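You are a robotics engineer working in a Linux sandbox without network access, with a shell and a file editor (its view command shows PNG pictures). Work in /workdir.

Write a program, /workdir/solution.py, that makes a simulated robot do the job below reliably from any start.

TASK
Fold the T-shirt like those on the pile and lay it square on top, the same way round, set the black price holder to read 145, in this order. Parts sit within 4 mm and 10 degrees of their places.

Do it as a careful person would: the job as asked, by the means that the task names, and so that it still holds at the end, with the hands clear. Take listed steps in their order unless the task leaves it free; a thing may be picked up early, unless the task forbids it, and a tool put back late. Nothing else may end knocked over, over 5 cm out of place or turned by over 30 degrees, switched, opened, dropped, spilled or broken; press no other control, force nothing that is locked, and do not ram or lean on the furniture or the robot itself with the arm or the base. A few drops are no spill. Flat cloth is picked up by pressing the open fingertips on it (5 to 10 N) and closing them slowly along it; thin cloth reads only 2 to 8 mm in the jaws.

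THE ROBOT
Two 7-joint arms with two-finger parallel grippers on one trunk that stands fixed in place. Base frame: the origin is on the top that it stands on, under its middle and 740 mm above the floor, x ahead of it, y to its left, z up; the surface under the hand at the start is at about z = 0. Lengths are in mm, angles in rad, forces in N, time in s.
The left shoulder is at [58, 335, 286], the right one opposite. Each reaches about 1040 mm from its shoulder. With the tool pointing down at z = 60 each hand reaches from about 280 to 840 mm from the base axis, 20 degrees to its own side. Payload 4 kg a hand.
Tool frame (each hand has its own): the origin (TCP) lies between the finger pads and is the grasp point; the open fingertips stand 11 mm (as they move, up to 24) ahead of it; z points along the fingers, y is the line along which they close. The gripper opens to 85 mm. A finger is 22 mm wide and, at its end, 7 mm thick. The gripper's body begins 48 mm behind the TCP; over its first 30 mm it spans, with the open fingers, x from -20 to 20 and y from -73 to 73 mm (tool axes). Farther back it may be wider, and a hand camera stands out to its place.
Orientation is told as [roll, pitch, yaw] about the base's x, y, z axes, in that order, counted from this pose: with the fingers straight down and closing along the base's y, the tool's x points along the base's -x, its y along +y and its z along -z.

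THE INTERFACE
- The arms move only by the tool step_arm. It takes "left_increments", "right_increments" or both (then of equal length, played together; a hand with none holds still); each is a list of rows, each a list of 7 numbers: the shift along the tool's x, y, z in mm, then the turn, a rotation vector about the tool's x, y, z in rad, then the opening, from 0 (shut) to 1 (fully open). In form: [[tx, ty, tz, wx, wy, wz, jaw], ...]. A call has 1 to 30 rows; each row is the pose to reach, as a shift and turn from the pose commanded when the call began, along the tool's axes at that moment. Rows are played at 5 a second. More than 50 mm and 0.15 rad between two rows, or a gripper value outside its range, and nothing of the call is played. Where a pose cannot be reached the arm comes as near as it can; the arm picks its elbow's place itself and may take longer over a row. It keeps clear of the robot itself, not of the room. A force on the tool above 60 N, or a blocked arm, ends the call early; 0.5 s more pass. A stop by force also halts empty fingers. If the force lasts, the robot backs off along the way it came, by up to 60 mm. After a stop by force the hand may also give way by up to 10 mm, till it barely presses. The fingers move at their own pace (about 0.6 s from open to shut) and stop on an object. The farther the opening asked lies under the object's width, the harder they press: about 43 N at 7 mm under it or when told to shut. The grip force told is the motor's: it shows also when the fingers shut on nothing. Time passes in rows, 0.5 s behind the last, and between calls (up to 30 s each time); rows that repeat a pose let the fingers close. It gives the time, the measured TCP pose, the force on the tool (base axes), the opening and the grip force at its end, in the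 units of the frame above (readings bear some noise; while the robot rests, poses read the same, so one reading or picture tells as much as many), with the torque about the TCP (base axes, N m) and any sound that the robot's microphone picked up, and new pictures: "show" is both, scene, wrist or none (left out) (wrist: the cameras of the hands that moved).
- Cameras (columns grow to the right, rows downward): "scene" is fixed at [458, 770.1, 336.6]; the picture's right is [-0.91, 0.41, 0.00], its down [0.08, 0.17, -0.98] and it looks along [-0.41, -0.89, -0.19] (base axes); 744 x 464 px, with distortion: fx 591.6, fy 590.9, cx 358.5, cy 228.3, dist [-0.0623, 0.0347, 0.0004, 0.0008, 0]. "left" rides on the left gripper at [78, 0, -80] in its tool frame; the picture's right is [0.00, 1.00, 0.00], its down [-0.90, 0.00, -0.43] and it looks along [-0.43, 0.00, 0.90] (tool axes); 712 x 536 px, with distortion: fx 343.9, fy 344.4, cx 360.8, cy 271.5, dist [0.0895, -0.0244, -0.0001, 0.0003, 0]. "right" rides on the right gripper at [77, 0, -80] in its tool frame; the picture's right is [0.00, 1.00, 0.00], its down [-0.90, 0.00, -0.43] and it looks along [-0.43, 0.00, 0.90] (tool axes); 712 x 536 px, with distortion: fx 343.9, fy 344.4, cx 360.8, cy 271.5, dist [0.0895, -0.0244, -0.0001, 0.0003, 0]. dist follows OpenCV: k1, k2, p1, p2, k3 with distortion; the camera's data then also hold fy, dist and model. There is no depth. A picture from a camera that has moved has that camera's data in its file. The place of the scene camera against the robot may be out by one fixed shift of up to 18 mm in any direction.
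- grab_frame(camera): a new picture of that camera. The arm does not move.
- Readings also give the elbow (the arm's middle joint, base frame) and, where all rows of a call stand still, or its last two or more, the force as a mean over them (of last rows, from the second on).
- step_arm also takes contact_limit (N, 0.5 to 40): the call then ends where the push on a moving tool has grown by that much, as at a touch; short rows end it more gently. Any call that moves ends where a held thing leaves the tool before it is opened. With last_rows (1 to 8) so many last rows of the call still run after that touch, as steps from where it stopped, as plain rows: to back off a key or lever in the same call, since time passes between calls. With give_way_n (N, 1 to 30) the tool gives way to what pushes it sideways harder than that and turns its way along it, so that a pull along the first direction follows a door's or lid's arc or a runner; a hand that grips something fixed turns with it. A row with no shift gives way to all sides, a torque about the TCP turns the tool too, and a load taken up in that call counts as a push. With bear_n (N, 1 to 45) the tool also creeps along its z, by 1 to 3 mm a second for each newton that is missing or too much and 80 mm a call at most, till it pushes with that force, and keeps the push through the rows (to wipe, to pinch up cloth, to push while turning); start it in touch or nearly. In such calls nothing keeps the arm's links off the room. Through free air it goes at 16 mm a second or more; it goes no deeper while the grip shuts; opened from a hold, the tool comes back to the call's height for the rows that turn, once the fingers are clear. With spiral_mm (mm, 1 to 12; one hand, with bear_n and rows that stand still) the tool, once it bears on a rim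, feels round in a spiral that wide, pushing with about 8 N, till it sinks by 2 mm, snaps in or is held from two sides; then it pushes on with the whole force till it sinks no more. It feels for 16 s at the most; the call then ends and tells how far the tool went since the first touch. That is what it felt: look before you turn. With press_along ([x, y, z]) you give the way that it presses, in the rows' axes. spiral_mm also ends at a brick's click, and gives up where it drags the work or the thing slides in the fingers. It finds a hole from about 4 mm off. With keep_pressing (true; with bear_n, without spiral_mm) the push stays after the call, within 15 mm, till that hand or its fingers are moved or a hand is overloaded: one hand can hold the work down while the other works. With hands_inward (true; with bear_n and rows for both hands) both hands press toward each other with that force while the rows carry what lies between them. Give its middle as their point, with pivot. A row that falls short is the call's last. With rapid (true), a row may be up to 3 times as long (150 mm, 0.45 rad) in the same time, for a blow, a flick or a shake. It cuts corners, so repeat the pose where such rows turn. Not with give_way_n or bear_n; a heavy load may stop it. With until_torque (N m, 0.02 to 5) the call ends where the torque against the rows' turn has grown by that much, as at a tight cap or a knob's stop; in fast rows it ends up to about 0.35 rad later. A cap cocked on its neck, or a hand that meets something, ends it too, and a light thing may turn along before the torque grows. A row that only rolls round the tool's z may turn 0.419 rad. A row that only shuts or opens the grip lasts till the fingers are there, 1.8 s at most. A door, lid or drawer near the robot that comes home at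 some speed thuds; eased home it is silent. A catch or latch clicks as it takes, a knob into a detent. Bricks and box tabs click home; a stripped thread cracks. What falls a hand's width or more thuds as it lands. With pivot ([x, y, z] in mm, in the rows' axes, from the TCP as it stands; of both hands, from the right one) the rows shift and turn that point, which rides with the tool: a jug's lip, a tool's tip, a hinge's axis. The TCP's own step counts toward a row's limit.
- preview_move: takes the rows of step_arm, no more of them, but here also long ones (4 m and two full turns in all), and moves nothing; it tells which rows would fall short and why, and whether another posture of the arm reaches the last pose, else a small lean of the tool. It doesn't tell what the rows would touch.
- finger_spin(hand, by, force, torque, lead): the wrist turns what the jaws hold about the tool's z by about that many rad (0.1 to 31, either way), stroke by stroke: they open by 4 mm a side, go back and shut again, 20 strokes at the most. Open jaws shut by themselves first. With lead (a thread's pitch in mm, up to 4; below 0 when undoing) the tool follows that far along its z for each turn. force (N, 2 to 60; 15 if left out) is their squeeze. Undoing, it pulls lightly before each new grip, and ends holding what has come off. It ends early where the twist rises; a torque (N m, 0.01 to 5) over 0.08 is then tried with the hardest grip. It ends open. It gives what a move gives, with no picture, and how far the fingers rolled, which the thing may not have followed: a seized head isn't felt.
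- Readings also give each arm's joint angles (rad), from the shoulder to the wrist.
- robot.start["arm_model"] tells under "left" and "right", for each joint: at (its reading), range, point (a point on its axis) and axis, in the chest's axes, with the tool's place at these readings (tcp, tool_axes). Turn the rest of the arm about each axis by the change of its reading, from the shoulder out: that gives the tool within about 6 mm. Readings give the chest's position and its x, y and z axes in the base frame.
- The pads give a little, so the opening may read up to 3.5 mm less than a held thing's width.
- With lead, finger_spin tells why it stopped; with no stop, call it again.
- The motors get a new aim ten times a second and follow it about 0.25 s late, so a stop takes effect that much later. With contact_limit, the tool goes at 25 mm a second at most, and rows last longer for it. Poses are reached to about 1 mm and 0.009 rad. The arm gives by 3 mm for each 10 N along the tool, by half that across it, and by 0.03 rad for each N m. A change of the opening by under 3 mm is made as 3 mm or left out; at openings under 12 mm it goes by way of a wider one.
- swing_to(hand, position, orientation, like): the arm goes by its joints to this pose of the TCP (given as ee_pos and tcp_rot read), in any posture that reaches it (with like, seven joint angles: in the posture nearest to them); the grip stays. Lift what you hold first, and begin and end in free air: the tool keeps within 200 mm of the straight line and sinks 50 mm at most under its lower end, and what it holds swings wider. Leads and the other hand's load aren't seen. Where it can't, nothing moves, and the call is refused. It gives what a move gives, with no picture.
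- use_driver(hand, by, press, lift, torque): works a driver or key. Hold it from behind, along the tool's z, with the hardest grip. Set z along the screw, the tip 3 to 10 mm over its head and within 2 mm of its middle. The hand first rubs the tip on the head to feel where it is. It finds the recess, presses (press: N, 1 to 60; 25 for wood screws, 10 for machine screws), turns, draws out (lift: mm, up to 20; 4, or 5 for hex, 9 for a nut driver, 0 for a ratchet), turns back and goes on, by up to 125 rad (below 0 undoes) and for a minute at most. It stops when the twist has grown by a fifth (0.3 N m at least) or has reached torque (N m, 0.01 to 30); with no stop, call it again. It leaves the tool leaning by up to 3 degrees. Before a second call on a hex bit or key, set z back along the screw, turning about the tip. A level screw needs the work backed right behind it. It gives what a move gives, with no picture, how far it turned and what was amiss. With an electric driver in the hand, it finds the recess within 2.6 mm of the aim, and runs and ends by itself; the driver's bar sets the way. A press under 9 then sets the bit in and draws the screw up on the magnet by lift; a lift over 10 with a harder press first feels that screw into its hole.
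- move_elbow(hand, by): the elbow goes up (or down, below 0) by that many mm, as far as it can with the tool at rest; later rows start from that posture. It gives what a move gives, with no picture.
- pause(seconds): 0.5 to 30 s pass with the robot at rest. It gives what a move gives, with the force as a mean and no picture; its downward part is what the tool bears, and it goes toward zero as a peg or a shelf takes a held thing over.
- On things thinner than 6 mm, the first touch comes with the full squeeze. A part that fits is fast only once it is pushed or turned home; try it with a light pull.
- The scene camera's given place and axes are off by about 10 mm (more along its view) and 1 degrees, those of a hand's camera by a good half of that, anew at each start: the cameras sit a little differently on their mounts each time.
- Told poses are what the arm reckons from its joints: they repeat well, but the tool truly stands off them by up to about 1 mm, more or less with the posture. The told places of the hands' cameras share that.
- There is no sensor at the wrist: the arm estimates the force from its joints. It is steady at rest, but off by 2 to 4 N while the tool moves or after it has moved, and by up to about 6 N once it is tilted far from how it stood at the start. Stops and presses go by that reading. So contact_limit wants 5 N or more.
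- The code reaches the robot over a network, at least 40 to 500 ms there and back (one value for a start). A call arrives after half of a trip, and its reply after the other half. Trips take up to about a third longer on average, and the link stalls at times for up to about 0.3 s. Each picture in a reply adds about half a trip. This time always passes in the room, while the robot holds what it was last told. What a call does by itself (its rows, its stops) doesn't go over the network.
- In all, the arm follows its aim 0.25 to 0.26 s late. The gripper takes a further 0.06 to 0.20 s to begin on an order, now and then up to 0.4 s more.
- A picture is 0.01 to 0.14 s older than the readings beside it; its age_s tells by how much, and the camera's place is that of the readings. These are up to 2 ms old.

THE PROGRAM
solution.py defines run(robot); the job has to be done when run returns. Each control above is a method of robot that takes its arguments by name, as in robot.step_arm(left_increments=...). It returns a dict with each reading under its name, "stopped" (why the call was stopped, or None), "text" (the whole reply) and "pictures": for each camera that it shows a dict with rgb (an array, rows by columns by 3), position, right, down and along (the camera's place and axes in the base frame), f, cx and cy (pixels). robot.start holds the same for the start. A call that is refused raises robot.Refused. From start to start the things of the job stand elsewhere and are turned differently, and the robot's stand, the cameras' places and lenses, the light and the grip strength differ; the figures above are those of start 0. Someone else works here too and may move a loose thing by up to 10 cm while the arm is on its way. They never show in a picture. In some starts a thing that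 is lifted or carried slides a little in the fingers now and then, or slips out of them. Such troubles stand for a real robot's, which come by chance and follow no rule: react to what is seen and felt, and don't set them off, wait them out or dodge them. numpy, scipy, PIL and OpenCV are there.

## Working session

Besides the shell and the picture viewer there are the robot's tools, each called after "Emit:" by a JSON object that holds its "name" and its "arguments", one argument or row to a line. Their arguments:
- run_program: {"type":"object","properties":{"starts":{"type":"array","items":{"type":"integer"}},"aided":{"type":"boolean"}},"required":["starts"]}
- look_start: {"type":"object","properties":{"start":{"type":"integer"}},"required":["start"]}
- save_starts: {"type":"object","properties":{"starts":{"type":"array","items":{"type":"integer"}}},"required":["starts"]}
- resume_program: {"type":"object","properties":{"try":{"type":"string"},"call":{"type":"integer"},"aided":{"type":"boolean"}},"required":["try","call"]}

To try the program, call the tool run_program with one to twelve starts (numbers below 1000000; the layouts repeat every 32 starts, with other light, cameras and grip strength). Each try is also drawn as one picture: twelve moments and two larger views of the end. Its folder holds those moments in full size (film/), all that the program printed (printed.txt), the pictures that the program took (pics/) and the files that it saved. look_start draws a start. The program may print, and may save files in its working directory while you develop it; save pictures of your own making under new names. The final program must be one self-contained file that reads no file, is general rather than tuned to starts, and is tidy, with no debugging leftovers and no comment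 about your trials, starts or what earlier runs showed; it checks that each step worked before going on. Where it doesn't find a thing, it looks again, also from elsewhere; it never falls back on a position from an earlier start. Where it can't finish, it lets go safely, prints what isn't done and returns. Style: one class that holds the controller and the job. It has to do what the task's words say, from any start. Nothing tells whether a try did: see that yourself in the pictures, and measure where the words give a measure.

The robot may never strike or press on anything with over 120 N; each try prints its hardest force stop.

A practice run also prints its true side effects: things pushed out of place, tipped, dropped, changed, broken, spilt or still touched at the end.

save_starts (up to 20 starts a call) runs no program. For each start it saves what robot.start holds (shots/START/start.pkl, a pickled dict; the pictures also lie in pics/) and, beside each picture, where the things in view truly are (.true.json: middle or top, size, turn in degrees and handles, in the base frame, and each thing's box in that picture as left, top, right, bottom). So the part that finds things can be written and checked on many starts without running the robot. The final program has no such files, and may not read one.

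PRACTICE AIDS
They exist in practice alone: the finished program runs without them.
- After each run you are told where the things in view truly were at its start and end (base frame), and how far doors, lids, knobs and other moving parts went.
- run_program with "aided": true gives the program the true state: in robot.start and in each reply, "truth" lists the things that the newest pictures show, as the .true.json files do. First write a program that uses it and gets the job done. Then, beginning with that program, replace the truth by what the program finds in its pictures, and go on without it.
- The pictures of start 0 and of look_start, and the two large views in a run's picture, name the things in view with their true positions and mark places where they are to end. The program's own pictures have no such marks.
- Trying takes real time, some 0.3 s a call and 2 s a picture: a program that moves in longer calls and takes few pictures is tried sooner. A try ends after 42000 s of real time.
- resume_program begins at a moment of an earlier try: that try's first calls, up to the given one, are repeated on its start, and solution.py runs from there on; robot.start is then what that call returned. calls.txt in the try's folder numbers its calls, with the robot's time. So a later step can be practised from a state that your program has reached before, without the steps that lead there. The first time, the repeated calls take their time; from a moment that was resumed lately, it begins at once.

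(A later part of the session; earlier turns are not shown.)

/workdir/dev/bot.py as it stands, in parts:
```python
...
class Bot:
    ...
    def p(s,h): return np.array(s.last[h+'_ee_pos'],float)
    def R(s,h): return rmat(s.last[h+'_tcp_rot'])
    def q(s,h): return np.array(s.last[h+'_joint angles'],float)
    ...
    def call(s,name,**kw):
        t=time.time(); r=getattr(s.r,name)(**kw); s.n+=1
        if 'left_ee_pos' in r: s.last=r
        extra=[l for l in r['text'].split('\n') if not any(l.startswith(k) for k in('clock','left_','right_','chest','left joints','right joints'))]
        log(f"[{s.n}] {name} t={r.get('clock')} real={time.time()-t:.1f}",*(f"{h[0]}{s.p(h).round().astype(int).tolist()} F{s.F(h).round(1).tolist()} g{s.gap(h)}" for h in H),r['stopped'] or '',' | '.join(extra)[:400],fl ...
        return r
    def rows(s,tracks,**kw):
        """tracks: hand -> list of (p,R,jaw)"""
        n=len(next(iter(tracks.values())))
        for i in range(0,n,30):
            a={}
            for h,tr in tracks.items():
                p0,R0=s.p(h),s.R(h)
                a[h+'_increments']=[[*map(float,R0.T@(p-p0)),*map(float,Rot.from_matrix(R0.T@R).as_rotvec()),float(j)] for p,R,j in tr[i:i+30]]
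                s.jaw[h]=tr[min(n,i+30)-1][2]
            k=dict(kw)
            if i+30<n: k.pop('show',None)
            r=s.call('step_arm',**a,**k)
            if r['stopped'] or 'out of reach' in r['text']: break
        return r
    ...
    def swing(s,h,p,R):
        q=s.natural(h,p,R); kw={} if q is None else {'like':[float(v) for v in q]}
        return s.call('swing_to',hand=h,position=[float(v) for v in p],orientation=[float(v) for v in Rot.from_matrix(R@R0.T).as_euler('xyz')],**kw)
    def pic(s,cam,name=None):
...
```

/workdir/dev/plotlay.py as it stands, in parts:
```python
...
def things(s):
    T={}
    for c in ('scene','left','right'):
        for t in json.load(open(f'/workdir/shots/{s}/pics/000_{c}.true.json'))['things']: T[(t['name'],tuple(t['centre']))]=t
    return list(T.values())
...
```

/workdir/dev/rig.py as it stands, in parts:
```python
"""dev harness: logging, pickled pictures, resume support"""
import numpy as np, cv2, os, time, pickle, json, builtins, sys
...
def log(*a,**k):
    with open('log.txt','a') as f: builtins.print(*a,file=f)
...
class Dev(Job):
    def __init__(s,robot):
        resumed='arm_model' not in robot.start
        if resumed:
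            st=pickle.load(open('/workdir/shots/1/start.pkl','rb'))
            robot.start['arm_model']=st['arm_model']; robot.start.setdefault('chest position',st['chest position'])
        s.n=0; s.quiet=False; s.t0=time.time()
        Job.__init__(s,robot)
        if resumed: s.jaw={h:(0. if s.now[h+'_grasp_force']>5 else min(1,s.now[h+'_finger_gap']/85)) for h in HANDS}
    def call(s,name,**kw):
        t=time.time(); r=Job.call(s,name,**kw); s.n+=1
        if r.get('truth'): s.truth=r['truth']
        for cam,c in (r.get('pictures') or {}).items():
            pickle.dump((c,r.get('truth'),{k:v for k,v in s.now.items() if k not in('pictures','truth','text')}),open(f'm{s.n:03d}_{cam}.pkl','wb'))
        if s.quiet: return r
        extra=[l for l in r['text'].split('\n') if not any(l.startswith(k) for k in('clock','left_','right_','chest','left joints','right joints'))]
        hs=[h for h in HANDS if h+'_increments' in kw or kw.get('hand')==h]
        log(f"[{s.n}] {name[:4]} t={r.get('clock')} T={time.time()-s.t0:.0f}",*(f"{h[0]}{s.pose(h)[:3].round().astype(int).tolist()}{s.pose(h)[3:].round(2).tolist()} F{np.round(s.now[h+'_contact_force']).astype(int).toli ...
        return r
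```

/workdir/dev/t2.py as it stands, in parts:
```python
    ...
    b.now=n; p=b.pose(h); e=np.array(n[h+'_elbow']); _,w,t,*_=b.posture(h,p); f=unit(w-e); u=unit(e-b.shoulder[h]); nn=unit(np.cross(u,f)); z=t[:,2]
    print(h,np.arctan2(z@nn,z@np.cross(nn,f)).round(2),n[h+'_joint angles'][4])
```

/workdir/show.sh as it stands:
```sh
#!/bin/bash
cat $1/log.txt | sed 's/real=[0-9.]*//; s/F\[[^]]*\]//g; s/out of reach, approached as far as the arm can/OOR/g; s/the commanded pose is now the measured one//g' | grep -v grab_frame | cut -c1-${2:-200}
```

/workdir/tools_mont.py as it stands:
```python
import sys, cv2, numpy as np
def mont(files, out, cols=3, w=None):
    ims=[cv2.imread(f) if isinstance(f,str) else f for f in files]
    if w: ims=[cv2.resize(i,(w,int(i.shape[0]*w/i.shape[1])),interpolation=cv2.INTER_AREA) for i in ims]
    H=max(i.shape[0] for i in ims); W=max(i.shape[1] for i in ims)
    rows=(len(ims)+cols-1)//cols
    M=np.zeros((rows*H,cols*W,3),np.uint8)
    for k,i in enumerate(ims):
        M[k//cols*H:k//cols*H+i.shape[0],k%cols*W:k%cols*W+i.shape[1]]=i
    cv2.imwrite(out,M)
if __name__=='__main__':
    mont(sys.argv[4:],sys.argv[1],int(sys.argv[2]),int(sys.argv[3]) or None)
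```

```bash
cd /workdir; cat > dev/job.py <<'E'
"""Folds a T-shirt onto its pile, then sets a price holder to 145."""
import itertools

import cv2
import numpy as np
from scipy.spatial.transform import Rotation

HANDS = ("left", "right")
OTHER = {"left": "right", "right": "left"}
SIDE = {"left": 1.0, "right": -1.0}
UP = np.array([0.0, 0.0, 1.0])

# The arm, in mm. The hand is a set of balls: place from the shut fingertips in tool axes, and radius.
TIP = 24.0
UPPER_ARM, FOREARM, WRIST = 420.8, 314.4, 309.5
HAND_BALLS = np.array([[0, 0, -275, 46], [0, 0, -215, 46], [0, 0, -160, 46], [0, 0, -115, 40], [78, 0, -115, 30],
                       [0, 44, -88, 24], [0, -44, -88, 24], [0, 28, -48, 17], [0, -28, -48, 17],
                       [0, 20, -14, 12], [0, -20, -14, 12]], float)
RADII = np.r_[np.full(9, 50.0), HAND_BALLS[:, 3]]


def unit(v):
    v = np.asarray(v, float)
    return v / np.maximum(np.linalg.norm(v, axis=-1, keepdims=True), 1e-9)


def bearing(v):
    return np.arctan2(v[..., 1], v[..., 0])


def heading(angle):
    return np.stack([np.cos(angle), np.sin(angle)], -1)


def across(v):
    return np.stack([-v[..., 1], v[..., 0]], -1)


def wrap(angle):
    return (angle + np.pi) % (2 * np.pi) - np.pi


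def axes(pose):
    """Tool axes (as columns) of poses [x, y, z, yaw, lean, side lean].

    x, y, z is the point between the shut fingertips and yaw the side on which the camera
    stands. The fingers point down, leaning toward the camera's side and to the left of it.
    """
    pose = np.asarray(pose, float)
    flat = pose.reshape(-1, pose.shape[-1])
    zero = np.zeros(len(flat))
    turn = Rotation.from_rotvec(np.c_[zero, zero, flat[:, 3]]) * Rotation.from_rotvec(np.c_[flat[:, 5], -flat[:, 4], zero])
    return (turn.as_matrix() * [1, -1, -1]).reshape(pose.shape[:-1] + (3, 3))


def aim(point, z, turn=0.0, lean=(0.0, 0.0), free=(0.3, 0.6, 0.5)):
    """A wish for the planner: the fingertips' place, the turn of the yaw since the wish before, the
    lean in base axes, and how freely (rad) yaw, lean and side lean may differ from these."""
    return np.r_[point[:2], z, turn, lean, free]


class Job:
    def __init__(self, robot):
        self.robot = robot
        self.now = robot.start
        chest = np.array(robot.start["chest position"], float)
        model = robot.start["arm_model"]
        self.shoulder = {h: chest + [*model[h]["point"][0][:2], model[h]["point"][1][2]] for h in HANDS}
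        self.jaw = {h: 1.0 for h in HANDS}
        self.boxes = {"stand": (chest[0] - 40, chest[1], 0.0, 95, 75, 700)}

    # ------------------------------------------------------------------ moving

    def call(self, control, **arguments):
        reply = getattr(self.robot, control)(**arguments)
        if "left_ee_pos" in reply:
            self.now = reply
        return reply

    def tool(self, hand):
        turn = Rotation.from_euler("xyz", self.now[hand + "_tcp_rot"]).as_matrix() * [-1, 1, -1]
        return np.array(self.now[hand + "_ee_pos"], float), turn

    def pose(self, hand):
        tcp, turn = self.tool(hand)
        z = turn[:, 2]
        lean = unit(z[:2]) * np.arccos(np.clip(-z[2], -1, 1))
        yaw = bearing(Rotation.from_rotvec([-lean[1], lean[0], 0]).apply(turn[:, 0]))
        joints = self.now[hand + "_joint angles"]
        about = -SIDE[hand] * (joints[0] + joints[2] * np.cos(joints[1]) + joints[6] + joints[4] * np.cos(joints[5]))
        yaw = about + wrap(yaw - about)
        return np.r_[tcp + TIP * z, yaw, lean @ heading(yaw), lean @ heading(yaw + np.pi / 2)]

    def rows(self, hand, track):
        tcp, turn = self.tool(hand)
        goal = axes(track)
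        shift = (track[:, :3] - TIP * goal[:, :, 2] - tcp) @ turn
        return np.c_[shift, Rotation.from_matrix(turn.T @ goal).as_rotvec(), track[:, 6]].tolist()

    def move(self, *ways, speed=210.0, **options):
        """Moves through ways, each a dict from hand to pose, with the opening as a seventh number."""
        hands = [h for h in HANDS if any(h in way for way in ways)]
        at = {h: np.r_[self.pose(h), self.jaw[h]] for h in hands}
        track = {h: [] for h in hands}
        for way in ways:
            goal = {h: np.r_[way.get(h, ()), at[h][len(way.get(h, ())):]] for h in hands}
            count = 1
            for h in hands:
                change = goal[h] - at[h]
                turn = abs(change[3]) + np.linalg.norm(change[4:6])
                count = max(count, int(np.ceil(5 * max(np.linalg.norm(change[:3]) / speed, turn / 0.62))))
            for h in hands:
                track[h].extend(np.linspace(at[h], goal[h], count + 1)[1:])
            at = goal
        for first in range(0, len(track[hands[0]]), 30):
            part = {h: np.array(track[h][first:first + 30]) for h in hands}
            reply = self.call("step_arm", **{h + "_increments": self.rows(h, part[h]) for h in hands}, **options)
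            self.jaw.update({h: part[h][-1, 6] for h in hands})
            if reply["stopped"] or "out of reach" in reply["text"]:
                return False
        return True

    def grip(self, hands, opening, **options):
        return self.move({h: np.r_[self.pose(h), opening] for h in hands}, **options)

    # ------------------------------------------------------------------ planning

    def posture(self, hand, poses):
        """Elbow, wrist and tool axes with the elbow up, and how far the arm is stretched, bent and rolled."""
        turn = axes(poses)
        shoulder = self.shoulder[hand]
        wrist = poses[..., :3] - (WRIST + TIP) * turn[..., 2]
        span = np.linalg.norm(wrist - shoulder, axis=-1, keepdims=True)
        along = (wrist - shoulder) / span
        part = np.minimum((span ** 2 + UPPER_ARM ** 2 - FOREARM ** 2) / (2 * span), UPPER_ARM - 1)
        elbow = shoulder + along * part + unit(UP - along * along[..., 2:]) * np.sqrt(UPPER_ARM ** 2 - part ** 2)
        forearm = np.einsum("...i,...ij->...j", unit(wrist - elbow), turn)
        about = poses[..., 3] - bearing(wrist - shoulder)
        roll = about + wrap(bearing(forearm) - about)
        return elbow, wrist, turn, span[..., 0], np.arccos(np.clip(forearm[..., 2], -1, 1)), roll

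    def strain(self, poses):
        """By how much (mm) both arms' poses leave their reach or come too near to anything; zero is good."""
        found, balls = [], {}
        boxes = np.array(list(self.boxes.values()), float)
        for hand in HANDS:
            elbow, wrist, turn, span, bend, roll = self.posture(hand, poses[hand])
            shoulder, elbow, wrist = self.shoulder[hand], elbow[..., None, :], wrist[..., None, :]
            tool = poses[hand][..., None, :3] + np.einsum("...ij,kj->...ki", turn, HAND_BALLS[:, :3])
            balls[hand] = np.concatenate([shoulder + (elbow - shoulder) * np.linspace(0, 1, 5)[:, None],
                                          elbow + (wrist - elbow) * np.linspace(0.25, 1, 4)[:, None], tool], -2)
            found.append(np.stack([262 - span, span - 712, 200 * (bend - 1.93), 200 * (0.25 - bend), 200 * (abs(roll) - 2.7),
                                   150 - np.linalg.norm(wrist[..., 0, :2] - shoulder[:2], axis=-1)], -1))
            found.append((HAND_BALLS[:, 3] + 6 - tool[..., 2])[..., :-2])
            for column in self.shoulder.values():
                off = tool - column
                off[..., 2] = np.maximum(off[..., 2], 0)
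                found.append(HAND_BALLS[:, 3] + 66 - np.linalg.norm(off, axis=-1))
            off = tool[..., None, :2] - boxes[:, :2]
            out = np.stack([abs((off * heading(boxes[:, 2])).sum(-1)) - boxes[:, 3],
                            abs((off * across(heading(boxes[:, 2]))).sum(-1)) - boxes[:, 4], tool[..., 2:] - boxes[:, 5]], -1)
            distance = np.linalg.norm(np.maximum(out, 0), axis=-1) + np.minimum(out.max(-1), 0)
            found.append(HAND_BALLS[:, 3] + 8 - distance.min(-1))
        apart = np.linalg.norm(balls["left"][..., None, :] - balls["right"][..., None, :, :], axis=-1) - RADII - RADII[:, None]
        found.append(25 - apart.min(-1))
        return np.maximum(np.concatenate(found, -1), 0)

    def plan(self, wishes, yaws=None):
        """Chooses the tool orientations for lists of wishes (see aim), one list a hand.

        A hand in yaws starts afresh at its first wish, with that yaw or the opposite one; any other goes on
        from where it is. Returns the cost, the worst strain and the ways.
        """
        yaws = yaws or {}
        hands = list(wishes)
        wish = np.array([wishes[h] for h in hands], float)
        here = {h: self.pose(h) for h in HANDS}
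        starts = []
        for hand, first in zip(hands, wish[:, 0]):
            ahead = bearing(first[:3] - self.shoulder[hand])
            options = [ahead + wrap(yaws[hand] - ahead + k * np.pi) for k in (0, 1)] if hand in yaws else [here[hand][3]]
            starts.append([yaw for yaw in options if abs(yaw - ahead) < 2.9] or options)

        def poses_of(x, start):
            change = x.reshape(len(x), len(hands), -1, 3) * wish[..., 6:]
            yaw = np.array(start)[:, None] + np.cumsum(wish[..., 3] + change[..., 0], -1)
            lean = np.stack([(wish[..., 4:6] * heading(yaw)).sum(-1), (wish[..., 4:6] * across(heading(yaw))).sum(-1)], -1)
            place = np.broadcast_to(wish[..., :3], yaw.shape + (3,))
            return np.concatenate([place, yaw[..., None], lean + change[..., 1:]], -1)

        def residuals(x, start):
            ways = poses_of(x, start)
            poses = {}
            for hand in HANDS:
                way = ways[:, hands.index(hand)] if hand in hands else np.broadcast_to(here[hand], ways[:, 0].shape)
                before = way[:, :1] if hand in yaws else np.broadcast_to(here[hand], way[:, :1].shape)
                poses[hand] = np.concatenate([way, (way + np.concatenate([before, way[:, :-1]], 1)) / 2], 1)
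            smooth = np.diff(ways[..., 4:], axis=2).reshape(len(x), -1)
            return np.c_[x, smooth, self.strain(poses).reshape(len(x), -1) / 3]

        best = None
        for start in itertools.product(*starts):
            x = np.zeros(wish.size // 3)
            for _ in range(14):
                r = residuals(x + np.r_[np.zeros((1, len(x))), 1e-3 * np.eye(len(x))], start)
                slope = (r[1:] - r[0]) / 1e-3
                trials = x - np.linalg.solve(slope @ slope.T, slope @ r[0]) * np.array([1, 0.5, 0.25, 0.1, 0.03, 0])[:, None]
                costs = (residuals(trials, start) ** 2).sum(1)
                x = trials[costs.argmin()]
                if costs.min() > 0.99 * costs[-1]:
                    break
            if best is None or costs.min() < best[0]:
                worst = 3 * residuals(x[None], start)[0, len(x) + 2 * wish[:, 1:, 0].size:].max()
                best = costs.min(), worst, [dict(zip(hands, way)) for way in poses_of(x[None], start)[0].swapaxes(0, 1)]
        return best

    def swing(self, hand, pose):
        """Goes by the joints to a pose, into the posture with the elbow up."""
        elbow, wrist, turn, _, bend, roll = self.posture(hand, pose)
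        upper, forearm = unit(elbow - self.shoulder[hand]), unit(wrist - elbow)
        normal = unit(np.cross(upper, forearm))
        outward = heading(bearing(wrist - self.shoulder[hand]))
        like = [-SIDE[hand] * bearing(outward), np.arctan2(upper[:2] @ outward, upper[2]), 0, np.arccos(upper @ forearm),
                SIDE[hand] * np.arctan2(turn[:, 2] @ normal, turn[:, 2] @ np.cross(normal, forearm)), bend, -SIDE[hand] * roll]
        self.call("swing_to", hand=hand, position=(pose[:3] - TIP * turn[:, 2]).tolist(), like=[float(q) for q in like],
                  orientation=Rotation.from_matrix(turn * [-1, 1, -1]).as_euler("xyz").tolist())

    # ------------------------------------------------------------------ seeing

    def picture(self, camera):
        return self.call("grab_frame", camera=camera)["pictures"][camera]

    @staticmethod
    def project(shot, points):
        off = np.asarray(points, float) - shot["position"]
        depth = np.maximum(off @ shot["along"], 1e-3)
        x, y = np.clip(off @ shot["right"] / depth, -1.6, 1.6), np.clip(off @ shot["down"] / depth, -1.6, 1.6)
        k1, k2, p1, p2, k3 = shot["dist"]
        r = np.minimum(x * x + y * y, 2.0)
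        gain = 1 + r * (k1 + r * (k2 + r * k3))
        return np.stack([shot["cx"] + shot["f"] * (x * gain + 2 * p1 * x * y + p2 * (r + 2 * x * x)),
                         shot["cy"] + shot["fy"] * (y * gain + p1 * (r + 2 * y * y) + 2 * p2 * x * y)], -1)

    @staticmethod
    def rays(shot, pixels):
        lens = np.array([[shot["f"], 0, shot["cx"]], [0, shot["fy"], shot["cy"]], [0, 0, 1]])
        flat = cv2.undistortPoints(np.array(pixels, float).reshape(-1, 1, 2), lens, np.array(shot["dist"], float))[:, 0]
        return flat[:, :1] * shot["right"] + flat[:, 1:] * shot["down"] + shot["along"]
E
cat >> dev/rig.py <<'E'
def ortho(c,z=4,x0=50,x1=650,y0=-600,y1=250,s=1.):
    XX,YY=np.meshgrid(np.arange(x0,x1,s),np.arange(y0,y1,s),indexing='ij')
    uv=Job.project(c,np.stack([XX,YY,XX*0+z],-1)).astype(np.float32)
    return cv2.remap(c['rgb'],uv[...,0],uv[...,1],cv2.INTER_LINEAR)
def boxes_from(truth):
    B={}
    for i,t in enumerate(truth):
        if 'size' in t and t['name'] in('price holder','number tile','folded t-shirt','number board'):
            B[t['name']+str(i)]=(*t['centre'][:2],np.radians(t['yaw']),t['size'][0]/2,t['size'][1]/2,t['foot_top_z'][1] if t['name']!='number board' else 6)
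    return B
def offline(s):
    from plotlay import things
    class R: pass
    r=R(); r.start=pickle.load(open(f'/workdir/shots/{s}/start.pkl','rb')); b=Job(r); b.boxes.update(boxes_from(things(s))); return b
def show(pl):
    return f'cost {pl[0]:.1f} worst {pl[1]:.1f} '+' ; '.join(h[0]+' '+' '.join(str(w[h][3:].round(2).tolist()).replace(' ','') for w in pl[2]) for h in pl[2][0])
E
cat > dev/t3.py <<'E'
from rig import *
b=offline(9)
def fold(p,q,hgt,lead=.4):
    p,q=np.array(p,float),np.array(q,float); d=unit(q-p)
    return [aim(p,0,free=(.3,.6,.05)),aim(p+(q-p)*.15,hgt*.7),aim((p+q)/2,hgt),aim(p+(q-p)*.85,hgt*.7,lean=-d*lead*.7),aim(q,14,lean=-d*lead)]
for yc in(-235,):
 for s in(1,-1):
  for x0 in (170,200):
    for near in HANDS:
        t=time.time()
        pl=b.plan({near:fold((x0,yc+s*145),(x0,yc+s*45),50),OTHER[near]:fold((485,yc+s*222),(485,yc-s*30),100)},{h:0 for h in HANDS})
        print(s,x0,near,round(time.time()-t,2),show(pl))
E
cd dev; python3 t3.py
```

```text
1 170 left 0.59 cost 14.9 worst 2.2 l [0.01,-0.0,0.0] [0.01,-0.01,0.18] [0.02,0.02,0.12] [0.03,-0.17,0.28] [0.03,-0.21,0.36] ; r [2.24,1.06,-0.01] [2.23,0.19,0.07] [2.21,0.08,-0.01] [2.2,0.18,-0.15] [2.19,0.24,-0.16]
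1 170 right 0.61 cost 31.0 worst 2.5 r [0.17,-0.09,-0.0] [0.35,-0.16,-0.06] [0.52,-0.65,-0.33] [0.45,0.7,-0.56] [0.46,0.66,-0.61] ; l [-1.1,-0.57,0.01] [-1.08,-0.15,-0.04] [-1.07,-0.13,-0.24] [-1.16,-0.01,0.06] [-1.19,0.04,0.13]
1 200 left 0.36 cost 15.1 worst 2.4 l [-3.14,0.0,-0.0] [-3.13,0.0,-0.01] [-3.13,0.02,-0.04] [-3.12,0.09,-0.25] [-3.12,0.12,-0.37] ; r [-1.03,-0.71,0.02] [-1.03,-0.17,0.01] [-1.02,-0.08,0.03] [-1.02,-0.21,0.14] [-1.02,-0.29,0.2]
1 200 right 0.71 cost 24.6 worst 3.8 r [0.02,-0.06,-0.01] [0.1,0.05,0.0] [0.15,-0.08,0.06] [0.15,-0.12,-0.06] [0.11,-0.27,0.1] ; l [-1.22,-0.27,0.0] [-1.23,-0.06,0.01] [-1.24,-0.03,0.03] [-1.25,-0.07,0.2] [-1.23,0.07,-0.01]
-1 170 left 0.79 cost 32.2 worst 10.1 l [-2.71,0.26,0.01] [-2.61,0.22,-0.07] [-2.53,0.31,-0.15] [-2.49,0.59,0.09] [-2.49,0.46,0.31] ; r [0.0,-0.02,-0.1] [0.0,-0.03,-0.04] [0.01,-0.26,-0.03] [0.01,-0.06,-0.25] [0.02,-0.02,-0.37]
-1 170 right 0.67 cost 143.3 worst 14.7 r [-0.63,-0.55,0.06] [-0.12,-0.28,0.42] [0.08,-0.49,0.38] [0.23,-0.64,-0.02] [0.3,-0.51,-0.18] ; l [-0.32,0.7,-0.15] [-0.22,0.68,-0.15] [-0.1,0.36,-0.08] [-0.03,0.05,-0.04] [-0.03,0.02,-0.33]
-1 200 left 0.58 cost 28.7 worst 10.0 l [0.23,-0.17,-0.04] [0.23,-0.2,-0.01] [0.23,-0.15,0.03] [0.23,-0.13,-0.18] [0.23,-0.1,-0.35] ; r [0.05,0.04,-0.11] [0.04,0.02,-0.03] [0.04,0.06,-0.06] [0.04,0.03,-0.27] [0.04,-0.0,-0.37]
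-1 200 right 0.97 cost 25.1 worst 2.8 r [0.0,-0.35,0.0] [0.01,-0.35,0.0] [0.02,-0.34,-0.06] [0.04,-0.29,-0.3] [0.05,-0.15,-0.41] ; l [-1.25,1.04,-0.02] [-1.25,0.49,-0.01] [-1.26,0.27,0.01] [-1.25,0.06,-0.09] [-1.25,0.3,-0.12]
```

```bash
cd /workdir; python3 - <<'E'
s=open('dev/job.py').read()
s=s.replace('''    # ------------------------------------------------------------------ seeing
''','''    def travel(self, goal):
        """Takes empty hands to poses through free air, and leaves their elbows up."""
        here = {h: self.pose(h) for h in HANDS}
        there = {h: goal.get(h, here[h])[:6] for h in HANDS}
        routes = [[there]] + [[{**here, h: there[h]}, there] for h in HANDS]
        for first, second in (HANDS, HANDS[::-1]):
            aside = np.r_[self.shoulder[first][:2] + [330, SIDE[first] * 60], 330, (here[first][3] + there[first][3]) / 2, 0, 0]
            routes.append([{first: aside, second: here[second]}, {first: aside, second: there[second]}, there])

        def cost(route):
            track = {h: np.concatenate([np.linspace(a[h], b[h], 9) for a, b in zip([here] + route, route)]) for h in HANDS}
            return self.strain(track).max() + 2 * len(route)

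        route = min(routes, key=cost)
        if not self.move(*[{h: np.r_[way[h], goal.get(h, here[h])[6:]] for h in HANDS} for way in route]):
            for hand in goal:
                self.swing(hand, there[hand])
        for hand in goal:
            if np.linalg.norm(self.posture(hand, self.pose(hand))[0] - self.now[hand + "_elbow"]) > 35:
                self.swing(hand, there[hand])

    # ------------------------------------------------------------------ cloth

    def pinch(self, way, opening=0.4):
        """Presses the open fingertips on cloth at the poses in way and shuts them."""
        self.travel({h: np.r_[p + [0, 0, 130, 0, 0, 0], opening] for h, p in way.items()})
        near = {h: np.r_[p[:3] - 12 * axes(p)[:, 2], p[3:]] for h, p in way.items()}
        self.move(near)
        self.grip(way, opening, bear_n=7)
        self.grip(way, 0.0, bear_n=7)

    def let_go(self, hands, opening=0.35):
        self.grip(hands, opening)
        self.move({h: self.pose(h) + [0, 0, 120, 0, 0, 0] for h in hands})

    # ------------------------------------------------------------------ seeing
''')
open('dev/job.py','w').write(s)
E
cat >> dev/rig.py <<'E'
def look(b,name):
    b.travel({'right':np.array([330,-330,400,-1.57,0,0.15,1]),'left':np.array([400,100,360,-.5,0,0,1])})
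    c=b.picture('right'); cv2.imwrite(name+'.png',ortho(c)[...,::-1]); own(b); return c
def own(b):
    for t in b.truth:
        if t['name']=='blue t-shirt': log('own',np.array(t['own_corners']).astype(int).tolist(),'neck',t['neck'],'open',t['lies_open'],'top',t['top_z'],'corners',np.array(t['corners']).astype(int).tolist()); return t
def fold(p,q,hgt,lead=.4,z0=0,z1=14):
    p,q=np.array(p,float),np.array(q,float); d=unit(q-p)
    return [aim(p,z0,free=(.3,.6,.05)),aim(p+(q-p)*.15,hgt*.7+z0),aim((p+q)/2,hgt+z0),aim(p+(q-p)*.85,hgt*.7+z1/2,lean=-d*lead*.7),aim(q,z1,lean=-d*lead)]
E
cat > dev/exp.py <<'E'
from rig import *
def run(robot):
    b=Dev(robot); b.boxes.update(offline(9).boxes)
    look(b,'o0')
    o=np.array([150,-243.]); u=unit([.994,-.095]); v=across(u); P=lambda a,c:o+u*a+v*c
    def side(s,hem,tip):
        mir=lambda p:p-v*s*(2*((p-o)@v*s-95)-8)
        hem,tip=np.array(hem,float),np.array(tip,float)
        pl=min((b.plan({n:fold(hem,mir(hem),45),OTHER[n]:fold(tip,mir(tip),95)},{h:bearing(u) for h in HANDS}) for n in HANDS),key=lambda p:p[0])
        log(show(pl)); b.pinch(pl[2][0],.35); b.move(*pl[2][1:]); b.picture('scene'); b.let_go(HANDS)
    side(-1,[172,-385],[485,-460]); look(b,'o1')
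    side(1,[190,-108],[508,-58]); look(b,'o2')
E
```

```text
(no output)
```

Emit:
{"name": "resume_program", "arguments": {
  "try": "runs/014_start9",
  "call": 44,
  "aided": true
}}

```text
start 9: the program crashed; ended at 112 s after 5 calls; force stops 0; side effects: none; picture: runs/019_start9/film.png
truly, at the start (base frame, mm): blue t-shirt middle [300.0, -197.0, 32.0], its own corners (two of the hem, then the upper outer ends) [[304.0, -276.0, 1.0], [295.0, -204.0, 1.0], [398.0, -148.0, 1.0], [223.0, -252.0, 1.0]], the middle of its top edge [322.0, -113.0, 5.0], 20% lying open; price holder middle [283.0, -529.0, 17.0], turned -147.0 degrees; number tile middle [463.0, -514.0, 35.0], turned 87.0 degrees; number tile middle [401.0, -551.0, 35.0], turned 87.0 degrees; number tile middle [459.0, -594.0, 35.0], turned 87.0 degrees; folded t-shirt middle [383.0, 67.0, 58.0], turned 108.0 degrees; folded t-shirt middle [387.0, 67.0, 37.0], turned 109.0 degrees; number board middle [386.0, -550.0, 8.0], turned 87.0 degrees; folded t-shirt middle [377.0, 68.0, 16.0], turned 107.0 degrees; shirt board middle [382.0, 68.0, 3.0], turned 108.0 degrees
truly, at the end (base frame, mm): blue t-shirt middle [380.0, -258.0, 4.0], its own corners (two of the hem, then the upper outer ends) [[157.0, -383.0, 31.0], [177.0, -93.0, 17.0], [501.0, -45.0, 12.0], [494.0, -420.0, 14.0]], the middle of its top edge [575.0, -282.0, -2.0], 93% lying open; price holder middle [283.0, -529.0, 17.0], turned -147.0 degrees; number tile middle [463.0, -514.0, 35.0], turned 87.0 degrees; number tile middle [401.0, -551.0, 35.0], turned 87.0 degrees; number tile middle [459.0, -594.0, 35.0], turned 87.0 degrees; number board middle [386.0, -550.0, 8.0], turned 87.0 degrees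; first lead board middle [-106.0, -530.0, 3.0], turned 90.0 degrees; green narrow plug middle [-127.0, -516.0, 12.0], turned 90.0 degrees; facecloth middle [154.0, -730.0, 24.0], its own corners [[175.0, -798.0, 18.0], [119.0, -743.0, 3.0], [85.0, -780.0, 9.0], [270.0, -663.0, 13.0]], 21% lying open; blue narrow plug middle [-127.0, -577.0, 12.0], turned 90.0 degrees
Traceback (most recent call last):
  File "solution.py", line 5, in run
    exp.run(robot)
    ~~~~~~~^^^^^^^
  File "/workdir/dev/exp.py", line 11, in run
    side(-1,[172,-385],[485,-460]); look(b,'o1')
    ~~~~^^^^^^^^^^^^^^^^^^^^^^^^^^
  File "/workdir/dev/exp.py", line 10, in side
    log(show(pl)); b.pinch(pl[2][0],.35); b.move(*pl[2][1:]); b.picture('scene'); b.let_go(HANDS)
                   ~~~~~~~^^^^^^^^^^^^^^
  File "/workdir/dev/job.py", line 253, in pinch
    self.travel({h: np.r_[p + [0, 0, 130, 0, 0, 0], opening] for h, p in way.items()})
    ~~~~~~~~~~~^^^^^^^^^^^^^^^^^^^^^^^^^^^^^^^^^^^^^^^^^^^^^^^^^^^^^^^^^^^^^^^^^^^^^^^
  File "/workdir/dev/job.py", line 244, in travel
    self.swing(hand, there[hand])
    ~~~~~~~~~~^^^^^^^^^^^^^^^^^^^
  File "/workdir/dev/job.py", line 225, in swing
    self.call("swing_to", hand=hand, position=(pose[:3] - TIP * turn[:, 2]).tolist(), like=[float(q) for q in like],
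    ~~~~~~~~~^^^^^^^^^^^^^^^^^^^^^^^^^^^^^^^^^^^^^^^^^^^^^^^^^^^^^^^^^^^^^^^^^^^^^^^^^^^^^^^^^^^^^^^^^^^^^^^^^^^^^^^
  File "/workdir/dev/rig.py", line 21, in call
    t=time.time(); r=Job.call(s,name,**kw); s.n+=1
                     ~~~~~~~~^^^^^^^^^^^^^
  File "/workdir/dev/job.py", line 75, in call
    reply = getattr(self.robot, control)(**arguments)
Refused: it found no way there; nothing moved
```

```bash
cd /workdir; cat runs/019_start9/log.txt | cut -c1-520; python3 tools_mont.py view/b.jpg 2 800 runs/019_start9/o0.png runs/019_start9/film/11*
```

```text
[1] step t=101.4 T=3 l[400,99,359][-0.5,0.0,-0.0]F[-1,0,-1]g85.2 r[330,-330,400][-1.57,-0.0,0.15]F[2,2,0]g85.2  
[2] swin t=105.8 T=5 r[330,-330,400][-1.57,-0.0,0.15]F[-1,0,1]g85.2  
[3] grab t=None T=6  right
own [[157, -383, 31], [177, -93, 17], [501, -45, 12], [494, -420, 14]] neck [575.0, -282.0, -2.0] open 0.93 top 32.0 corners [[497, -466, 5], [508, -34, 3], [173, -92, 8], [144, -379, 14]]
cost 29.2 worst 10.0 l [0.23,-0.27,-0.03] [0.23,-0.22,-0.02] [0.23,-0.2,-0.0] [0.24,-0.19,-0.11] [0.24,-0.16,-0.33] ; r [0.01,-0.05,-0.11] [0.01,-0.01,-0.01] [0.01,0.03,-0.04] [0.01,0.08,-0.22] [0.0,-0.01,-0.36]
[4] step t=111.7 T=11 l[181,-363,139][0.2,-0.25,-0.03]F[-2,1,-1]g30.4 r[484,-460,130][0.0,-0.06,-0.11]F[-3,0,2]g30.1  left hand out of reach, approached as far as the arm can: row 15 (row 15: the arm would meet the other arm; short by 25.0 mm and 0.035 rad)
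```

View /workdir/view/b.jpg

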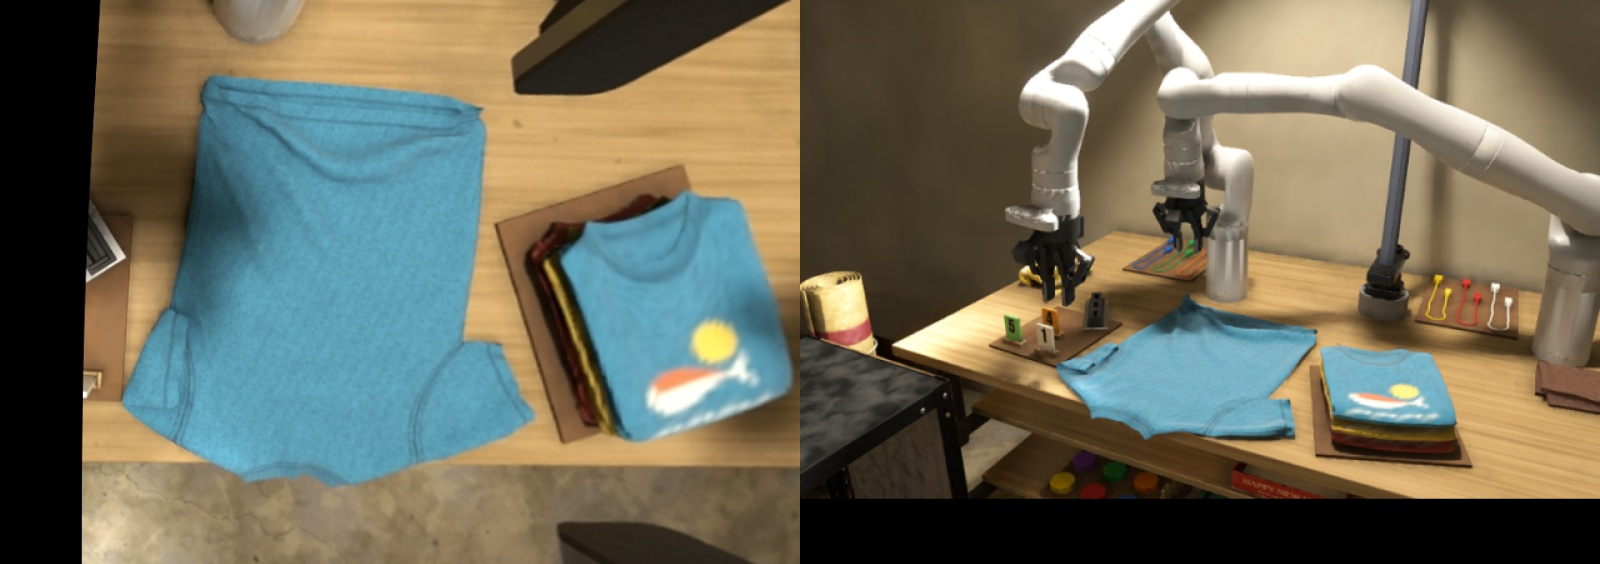

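```bash
cd /workdir; python3 - <<'E'
s=open('dev/job.py').read()
s=s.replace("[0, 0, -115, 40], [78, 0, -115, 30],\n                       [0, 44,","[0, 0, -115, 40],\n                       [78, 28, -115, 24], [78, -28, -115, 24], [0, 44,")
s=s.replace('''        route = min(routes, key=cost)
''','''        above = {h: there[h] + [0, 0, max(0, 170 - there[h][2]), 0, 0, 0] for h in HANDS}
        routes += [[{h: above[h] if way[h] is there[h] else way[h] for h in HANDS} for way in route] + [there] for route in routes]
        route = min(routes, key=cost)
''')
s=s.replace('''    def pinch(self, way, opening=0.4):
        """Presses the open fingertips on cloth at the poses in way and shuts them."""
        self.travel({h: np.r_[p + [0, 0, 130, 0, 0, 0], opening] for h, p in way.items()})
''','''    def pinch(self, hover, way, opening=0.4):
        """Presses the open fingertips on cloth at the poses in way and shuts them."""
        self.travel({h: np.r_[p, opening] for h, p in hover.items()})
''')
s=s.replace('''        self.move(near)
''','''        self.move({h: p + [0, 0, 20, 0, 0, 0] for h, p in near.items()}, near)
''')
s=s.replace('''    def let_go(self, hands, opening=0.35):
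        self.grip(hands, opening)
        self.move({h: self.pose(h) + [0, 0, 120, 0, 0, 0] for h in hands})
''','''    def let_go(self, away, opening=0.35):
        self.grip(away, opening)
        self.move(away)
''')
s=s.replace('''            for hand in goal:
                self.swing(hand, there[hand])
        for''','''            for hand in goal:
                self.swing(hand, there[hand])
        for''')
s=s.replace('''        self.call("swing_to", hand=hand, position=(pose[:3] - TIP * turn[:, 2]).tolist(), like=[float(q) for q in like],
                  orientation=Rotation.from_matrix(turn * [-1, 1, -1]).as_euler("xyz").tolist())
''','''        try:
            self.call("swing_to", hand=hand, position=(pose[:3] - TIP * turn[:, 2]).tolist(), like=[float(q) for q in like],
                      orientation=Rotation.from_matrix(turn * [-1, 1, -1]).as_euler("xyz").tolist())
        except self.robot.Refused:
            return False
        return True
''')
s=s.replace('''                self.swing(hand, there[hand])

    # ------------------------------------------------------------------ cloth''','''                self.call("move_elbow", hand=hand, by=150)
                print('elbow',hand,self.posture(hand, self.pose(hand))[0] - self.now[hand + "_elbow"])

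    # ------------------------------------------------------------------ cloth''')
open('dev/job.py','w').write(s)
s=open('dev/rig.py').read()
s=s.replace("return [aim(p,z0,free=(.3,.6,.05)),","return [aim(p,z0+75),aim(p,z0,free=(.05,.6,.05)),").replace("aim(q,z1,lean=-d*lead)]","aim(q,z1,lean=-d*lead),aim(q+d*20,z1+80,lean=-d*lead)]")
open('dev/rig.py','w').write(s)
E
cat > dev/exp.py <<'E'
from rig import *
def run(robot):
    b=Dev(robot); b.boxes.update(offline(9).boxes)
    o=np.array([150,-243.]); u=unit([.994,-.095]); v=across(u); P=lambda a,c:o+u*a+v*c
    def side(s,hem,tip):
        mir=lambda p:p-v*s*(2*((p-o)@v*s-95)-8)
        hem,tip=np.array(hem,float),np.array(tip,float)
        pl=min((b.plan({n:fold(hem,mir(hem),45),OTHER[n]:fold(tip,mir(tip),95)},{h:bearing(u) for h in HANDS}) for n in HANDS),key=lambda p:p[0])
        log(show(pl)); b.pinch(*pl[2][:2],.35); b.move(*pl[2][2:-1]); b.picture('scene'); b.let_go(pl[2][-1])
    side(-1,[175,-385],[485,-460]); look(b,'o1')
    side(1,[195,-108],[508,-58]); look(b,'o2')
E
```

```text
(no output)
```

Emit:
{"name": "resume_program", "arguments": {
  "try": "runs/014_start9",
  "call": 44,
  "aided": true
}}

```text
start 9: the program ran to its end; ended at 146 s after 23 calls; force stops 0; side effects: none; picture: runs/020_start9/film.png
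truly, at the start (base frame, mm): blue t-shirt middle [300.0, -197.0, 32.0], its own corners (two of the hem, then the upper outer ends) [[304.0, -276.0, 1.0], [295.0, -204.0, 1.0], [398.0, -148.0, 1.0], [223.0, -252.0, 1.0]], the middle of its top edge [322.0, -113.0, 5.0], 20% lying open; price holder middle [283.0, -529.0, 17.0], turned -147.0 degrees; number tile middle [463.0, -514.0, 35.0], turned 87.0 degrees; number tile middle [401.0, -551.0, 35.0], turned 87.0 degrees; number tile middle [459.0, -594.0, 35.0], turned 87.0 degrees; folded t-shirt middle [383.0, 67.0, 58.0], turned 108.0 degrees; folded t-shirt middle [387.0, 67.0, 37.0], turned 109.0 degrees; number board middle [386.0, -550.0, 8.0], turned 87.0 degrees; folded t-shirt middle [377.0, 68.0, 16.0], turned 107.0 degrees; shirt board middle [382.0, 68.0, 3.0], turned 108.0 degrees
truly, at the end (base frame, mm): blue t-shirt middle [376.0, -266.0, 8.0], its own corners (two of the hem, then the upper outer ends) [[154.0, -301.0, 27.0], [167.0, -191.0, 17.0], [466.0, -304.0, 16.0], [501.0, -257.0, 15.0]], the middle of its top edge [572.0, -282.0, -1.0], 56% lying open; price holder middle [283.0, -529.0, 17.0], turned -147.0 degrees; number tile middle [463.0, -514.0, 35.0], turned 87.0 degrees; number tile middle [401.0, -551.0, 35.0], turned 87.0 degrees; number tile middle [459.0, -594.0, 35.0], turned 87.0 degrees; folded t-shirt middle [383.0, 67.0, 58.0], turned 108.0 degrees; folded t-shirt middle [387.0, 67.0, 37.0], turned 109.0 degrees; folded t-shirt middle [377.0, 68.0, 16.0], turned 107.0 degrees; shirt board middle [382.0, 68.0, 3.0], turned 108.0 degrees
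```

```bash
cd /workdir; cat runs/020_start9/log.txt | cut -c1-300; python3 tools_mont.py view/b.jpg 2 700 runs/020_start9/o[12].png runs/020_start9/pics/*scene.png
```

```text
cost 17.7 worst 10.8 l [0.22,-0.28,-0.06] [0.23,-0.26,-0.03] [0.23,-0.22,-0.01] [0.23,-0.19,-0.03] [0.23,-0.18,-0.21] [0.23,-0.1,-0.31] [0.23,-0.12,-0.37] ; r [0.03,0.08,-0.01] [0.03,-0.06,-0.06] [0.03,-0.02,-0.03] [0.03,0.04,-0.05] [0.03,0.0,-0.26] [0.03,-0.06,-0.4] [0.03,-0.05,-0.4]
[1] step t=104.1 T=7 l[175,-385,76][0.22,-0.29,-0.06]F[-4,-1,0]g30.1 r[486,-460,76][0.03,0.09,-0.0]F[1,2,3]g30.1  
[2] move t=105.6 T=8 r[486,-460,76][0.03,0.09,-0.0]F[1,1,3]g30.1  right hand out of reach, approached as far as the arm can: row 1
elbow right [17.9  62.55  6.85]
[3] step t=107.5 T=15 l[177,-385,10][0.23,-0.26,-0.04]F[-2,-1,-1]g30.1 r[485,-459,12][0.03,-0.06,-0.06]F[1,1,0]g30.1  
[4] step t=108.3 T=19 l[176,-385,7][0.23,-0.26,-0.04]F[-2,-1,0]g30.1 r[486,-459,9][0.03,-0.06,-0.06]F[1,1,0]g30.1  
[5] step t=110.2 T=33 l[176,-387,6][0.23,-0.26,-0.04]F[-2,1,7]g2.5 r[486,-459,5][0.03,-0.06,-0.06]F[0,3,6]g1.9  
[6] step t=112.7 T=54 l[181,-304,9][0.23,-0.11,-0.3]F[1,0,-1]g2.5 r[501,-291,11][0.03,-0.06,-0.4]F[0,-1,5]g1.9  
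[7] grab t=None T=55  scene
[8] step t=114.0 T=65 l[181,-305,9][0.23,-0.11,-0.3]F[2,-1,0]g29.4 r[501,-291,11][0.03,-0.06,-0.4]F[0,-1,5]g30.1  
[9] step t=115.1 T=72 l[185,-284,92][0.23,-0.12,-0.36]F[1,0,0]g29.4 r[503,-270,94][0.03,-0.05,-0.4]F[-3,0,3]g30.1  
[10] step t=119.3 T=75 l[400,101,360][-0.49,0.0,-0.01]F[0,0,-1]g82.8 r[330,-331,399][-1.57,0.0,0.15]F[2,1,1]g85.2  
[11] grab t=None T=76  right
own [[155, -297, 27], [177, -90, 17], [501, -44, 12], [504, -252, 16]] neck [573.0, -278.0, 0.0] open 0.77 top 27.0 corners [[550, -373, 3], [508, -34, 3], [173, -89, 8], [142, -338, 4]]
cost 0.7 worst 0.1 l [-0.09,-0.0,0.0] [-0.09,-0.0,0.0] [-0.09,-0.0,0.01] [-0.09,-0.02,0.04] [-0.08,-0.07,0.21] [-0.08,-0.14,0.26] [-0.08,-0.05,0.13] ; r [-0.11,-0.01,0.0] [-0.11,-0.05,0.0] [-0.11,-0.01,0.01] [-0.11,-0.0,0.04] [-0.11,0.01,0.26] [-0.11,0.02,0.39] [-0.11,0.03,0.46]
[12] step t=126.3 T=83 l[194,-106,73][-0.1,-0.0,0.01]F[0,0,0]g30.1 r[509,-58,76][-0.12,-0.02,0.0]F[-1,2,2]g30.1  
[13] move t=127.6 T=84 r[509,-58,76][-0.12,-0.02,0.0]F[-1,0,2]g30.1  right hand out of reach, approached as far as the arm can: row 1
elbow right [-10.79  17.82   0.4 ]
[14] step t=128.8 T=87 l[195,-108,12][-0.09,-0.0,-0.0]F[-1,0,0]g30.1 r[508,-58,12][-0.1,-0.05,-0.0]F[0,1,0]g30.1  
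[15] step t=129.5 T=92 l[196,-108,9][-0.09,-0.0,-0.0]F[-2,0,-1]g30.1 r[509,-58,9][-0.1,-0.05,0.0]F[0,1,1]g30.1  
[16] step t=135.1 T=149 l[196,-110,3][-0.09,0.0,-0.01]F[-2,0,8]g2.8 r[509,-58,3][-0.1,-0.05,0.0]F[-1,1,7]g2.8  
[17] step t=138.5 T=183 l[187,-185,9][-0.08,-0.14,0.27]F[-5,-1,0]g2.5 r[484,-296,10][-0.1,0.02,0.39]F[1,2,2]g2.8  
[18] grab t=None T=184  scene
[19] step t=139.8 T=199 l[187,-185,9][-0.08,-0.14,0.27]F[-4,-1,-1]g29.1 r[484,-296,11][-0.1,0.02,0.39]F[0,2,4]g29.4  
[20] step t=141.0 T=209 l[185,-207,94][-0.08,-0.05,0.13]F[-3,-1,0]g29.1 r[483,-315,93][-0.11,0.04,0.46]F[1,2,1]g29.4  
[21] step t=144.7 T=213 l[401,99,361][-0.5,-0.0,0.0]F[-2,0,-1]g85.2 r[329,-330,400][-1.57,0.01,0.15]F[0,0,0]g85.2  
[22] move t=145.6 T=214 r[329,-330,399][-1.57,0.0,0.15]F[0,0,0]g85.2  right hand out of reach, approached as far as the arm can: row 1
elbow right [ -8.63 -72.53   3.8 ]
[23] grab t=None T=215  right
own [[154, -301, 27], [167, -191, 17], [466, -304, 16], [501, -257, 15]] neck [572.0, -282.0, -1.0] open 0.56 top 34.0 corners [[543, -384, 11], [571, -194, 5], [154, -146, 11], [142, -342, 3]]
```

View /workdir/view/b.jpg

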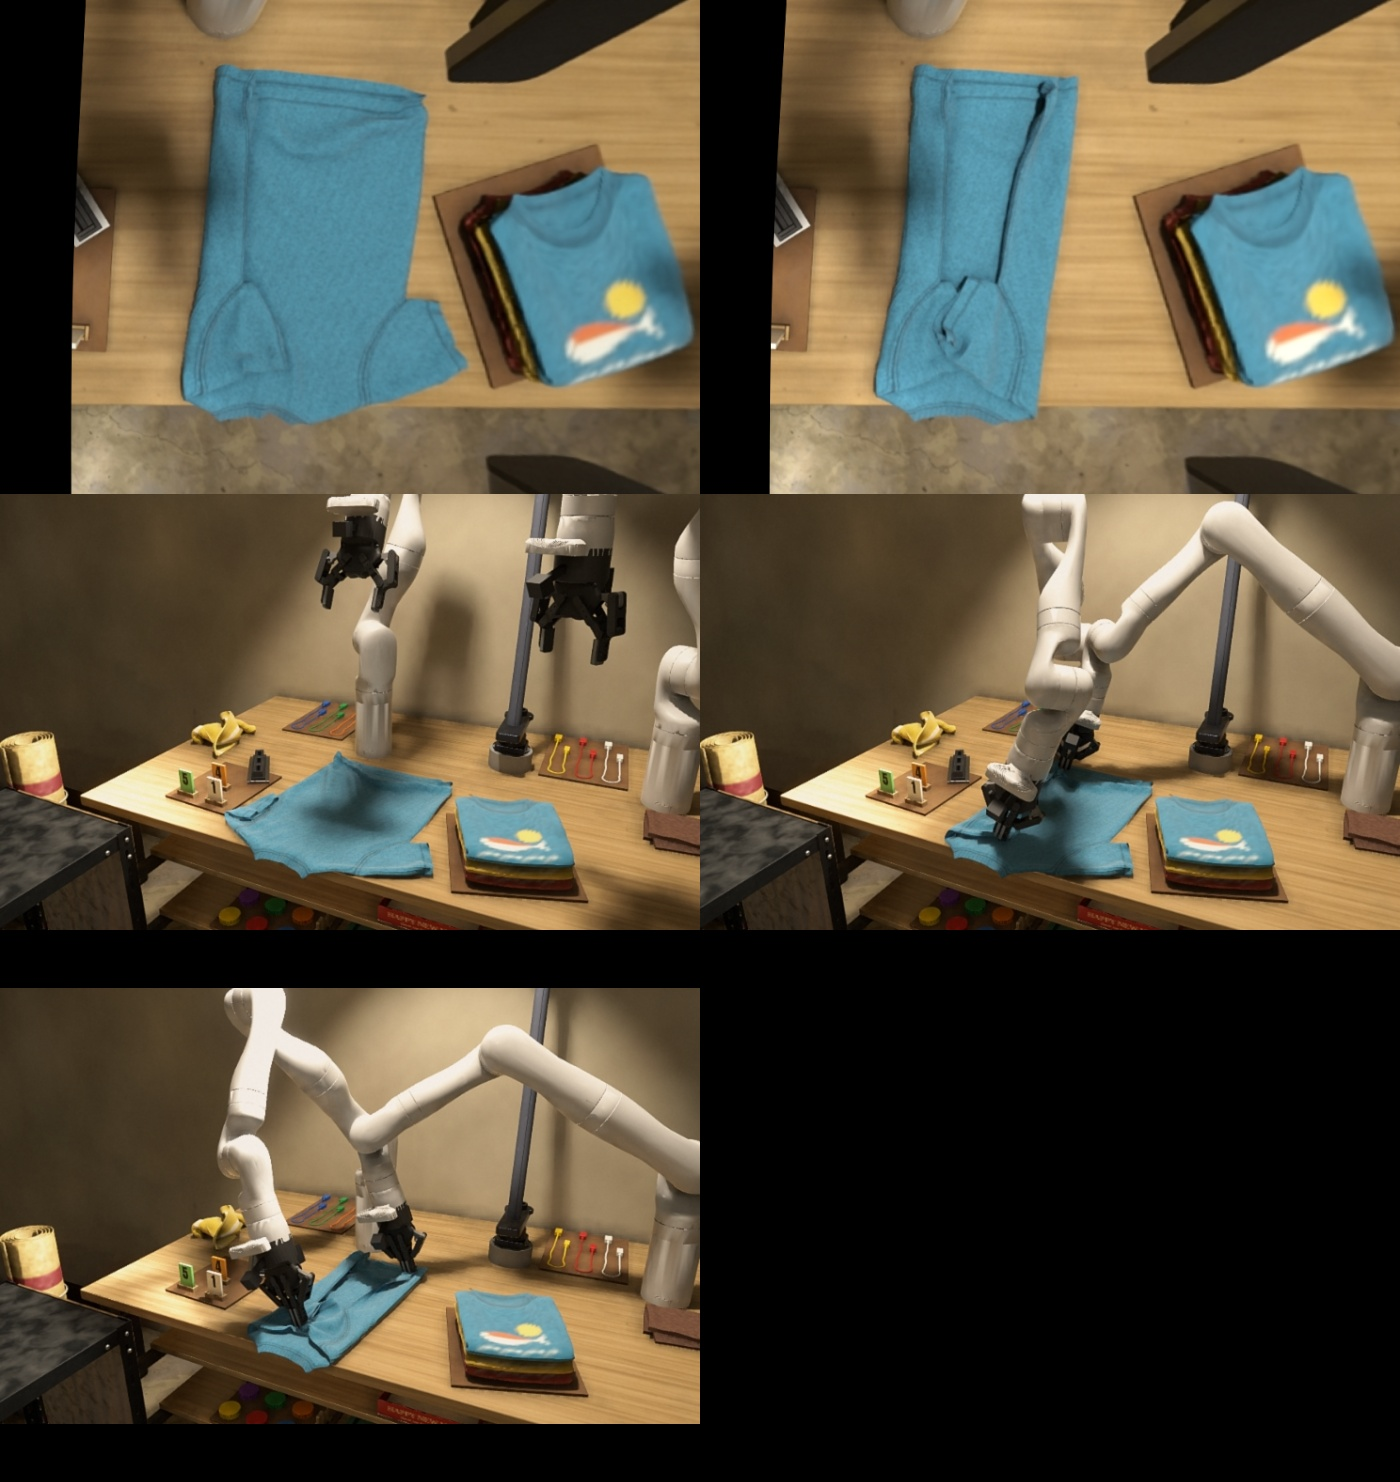

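```bash
cd /workdir; python3 - <<'E'
s=open('dev/job.py').read()
s=s.replace('''> 35:
                self.call("move_elbow", hand=hand, by=150)
                print('elbow',hand,self.posture(hand, self.pose(hand))[0] - self.now[hand + "_elbow"])
''','''> 70:
                self.swing(hand, there[hand])
''')
open('dev/job.py','w').write(s)
E
tail -3 runs/020_start9/calls.txt
cat > dev/exp.py <<'E'
from rig import *
def run(robot):
    b=Dev(robot); b.boxes.update(offline(9).boxes)
    o=np.array([148,-244.]); u=unit([.994,-.105]); v=across(u); P=lambda a,c:o+u*a+v*c
    pl=b.plan({h:fold(P(32,SIDE[h]*84),P(325,SIDE[h]*84),125,z1=28) for h in HANDS},{h:bearing(u) for h in HANDS})
    log(show(pl)); b.pinch(*pl[2][:2],.4); b.move(*pl[2][2:-1]); b.picture('scene'); b.let_go(pl[2][-1])
    look(b,'o1'); b.picture('scene')
E
```

```text
65 144.7 s step_arm
66 145.6 s move_elbow
67 145.7 s grab_frame
```

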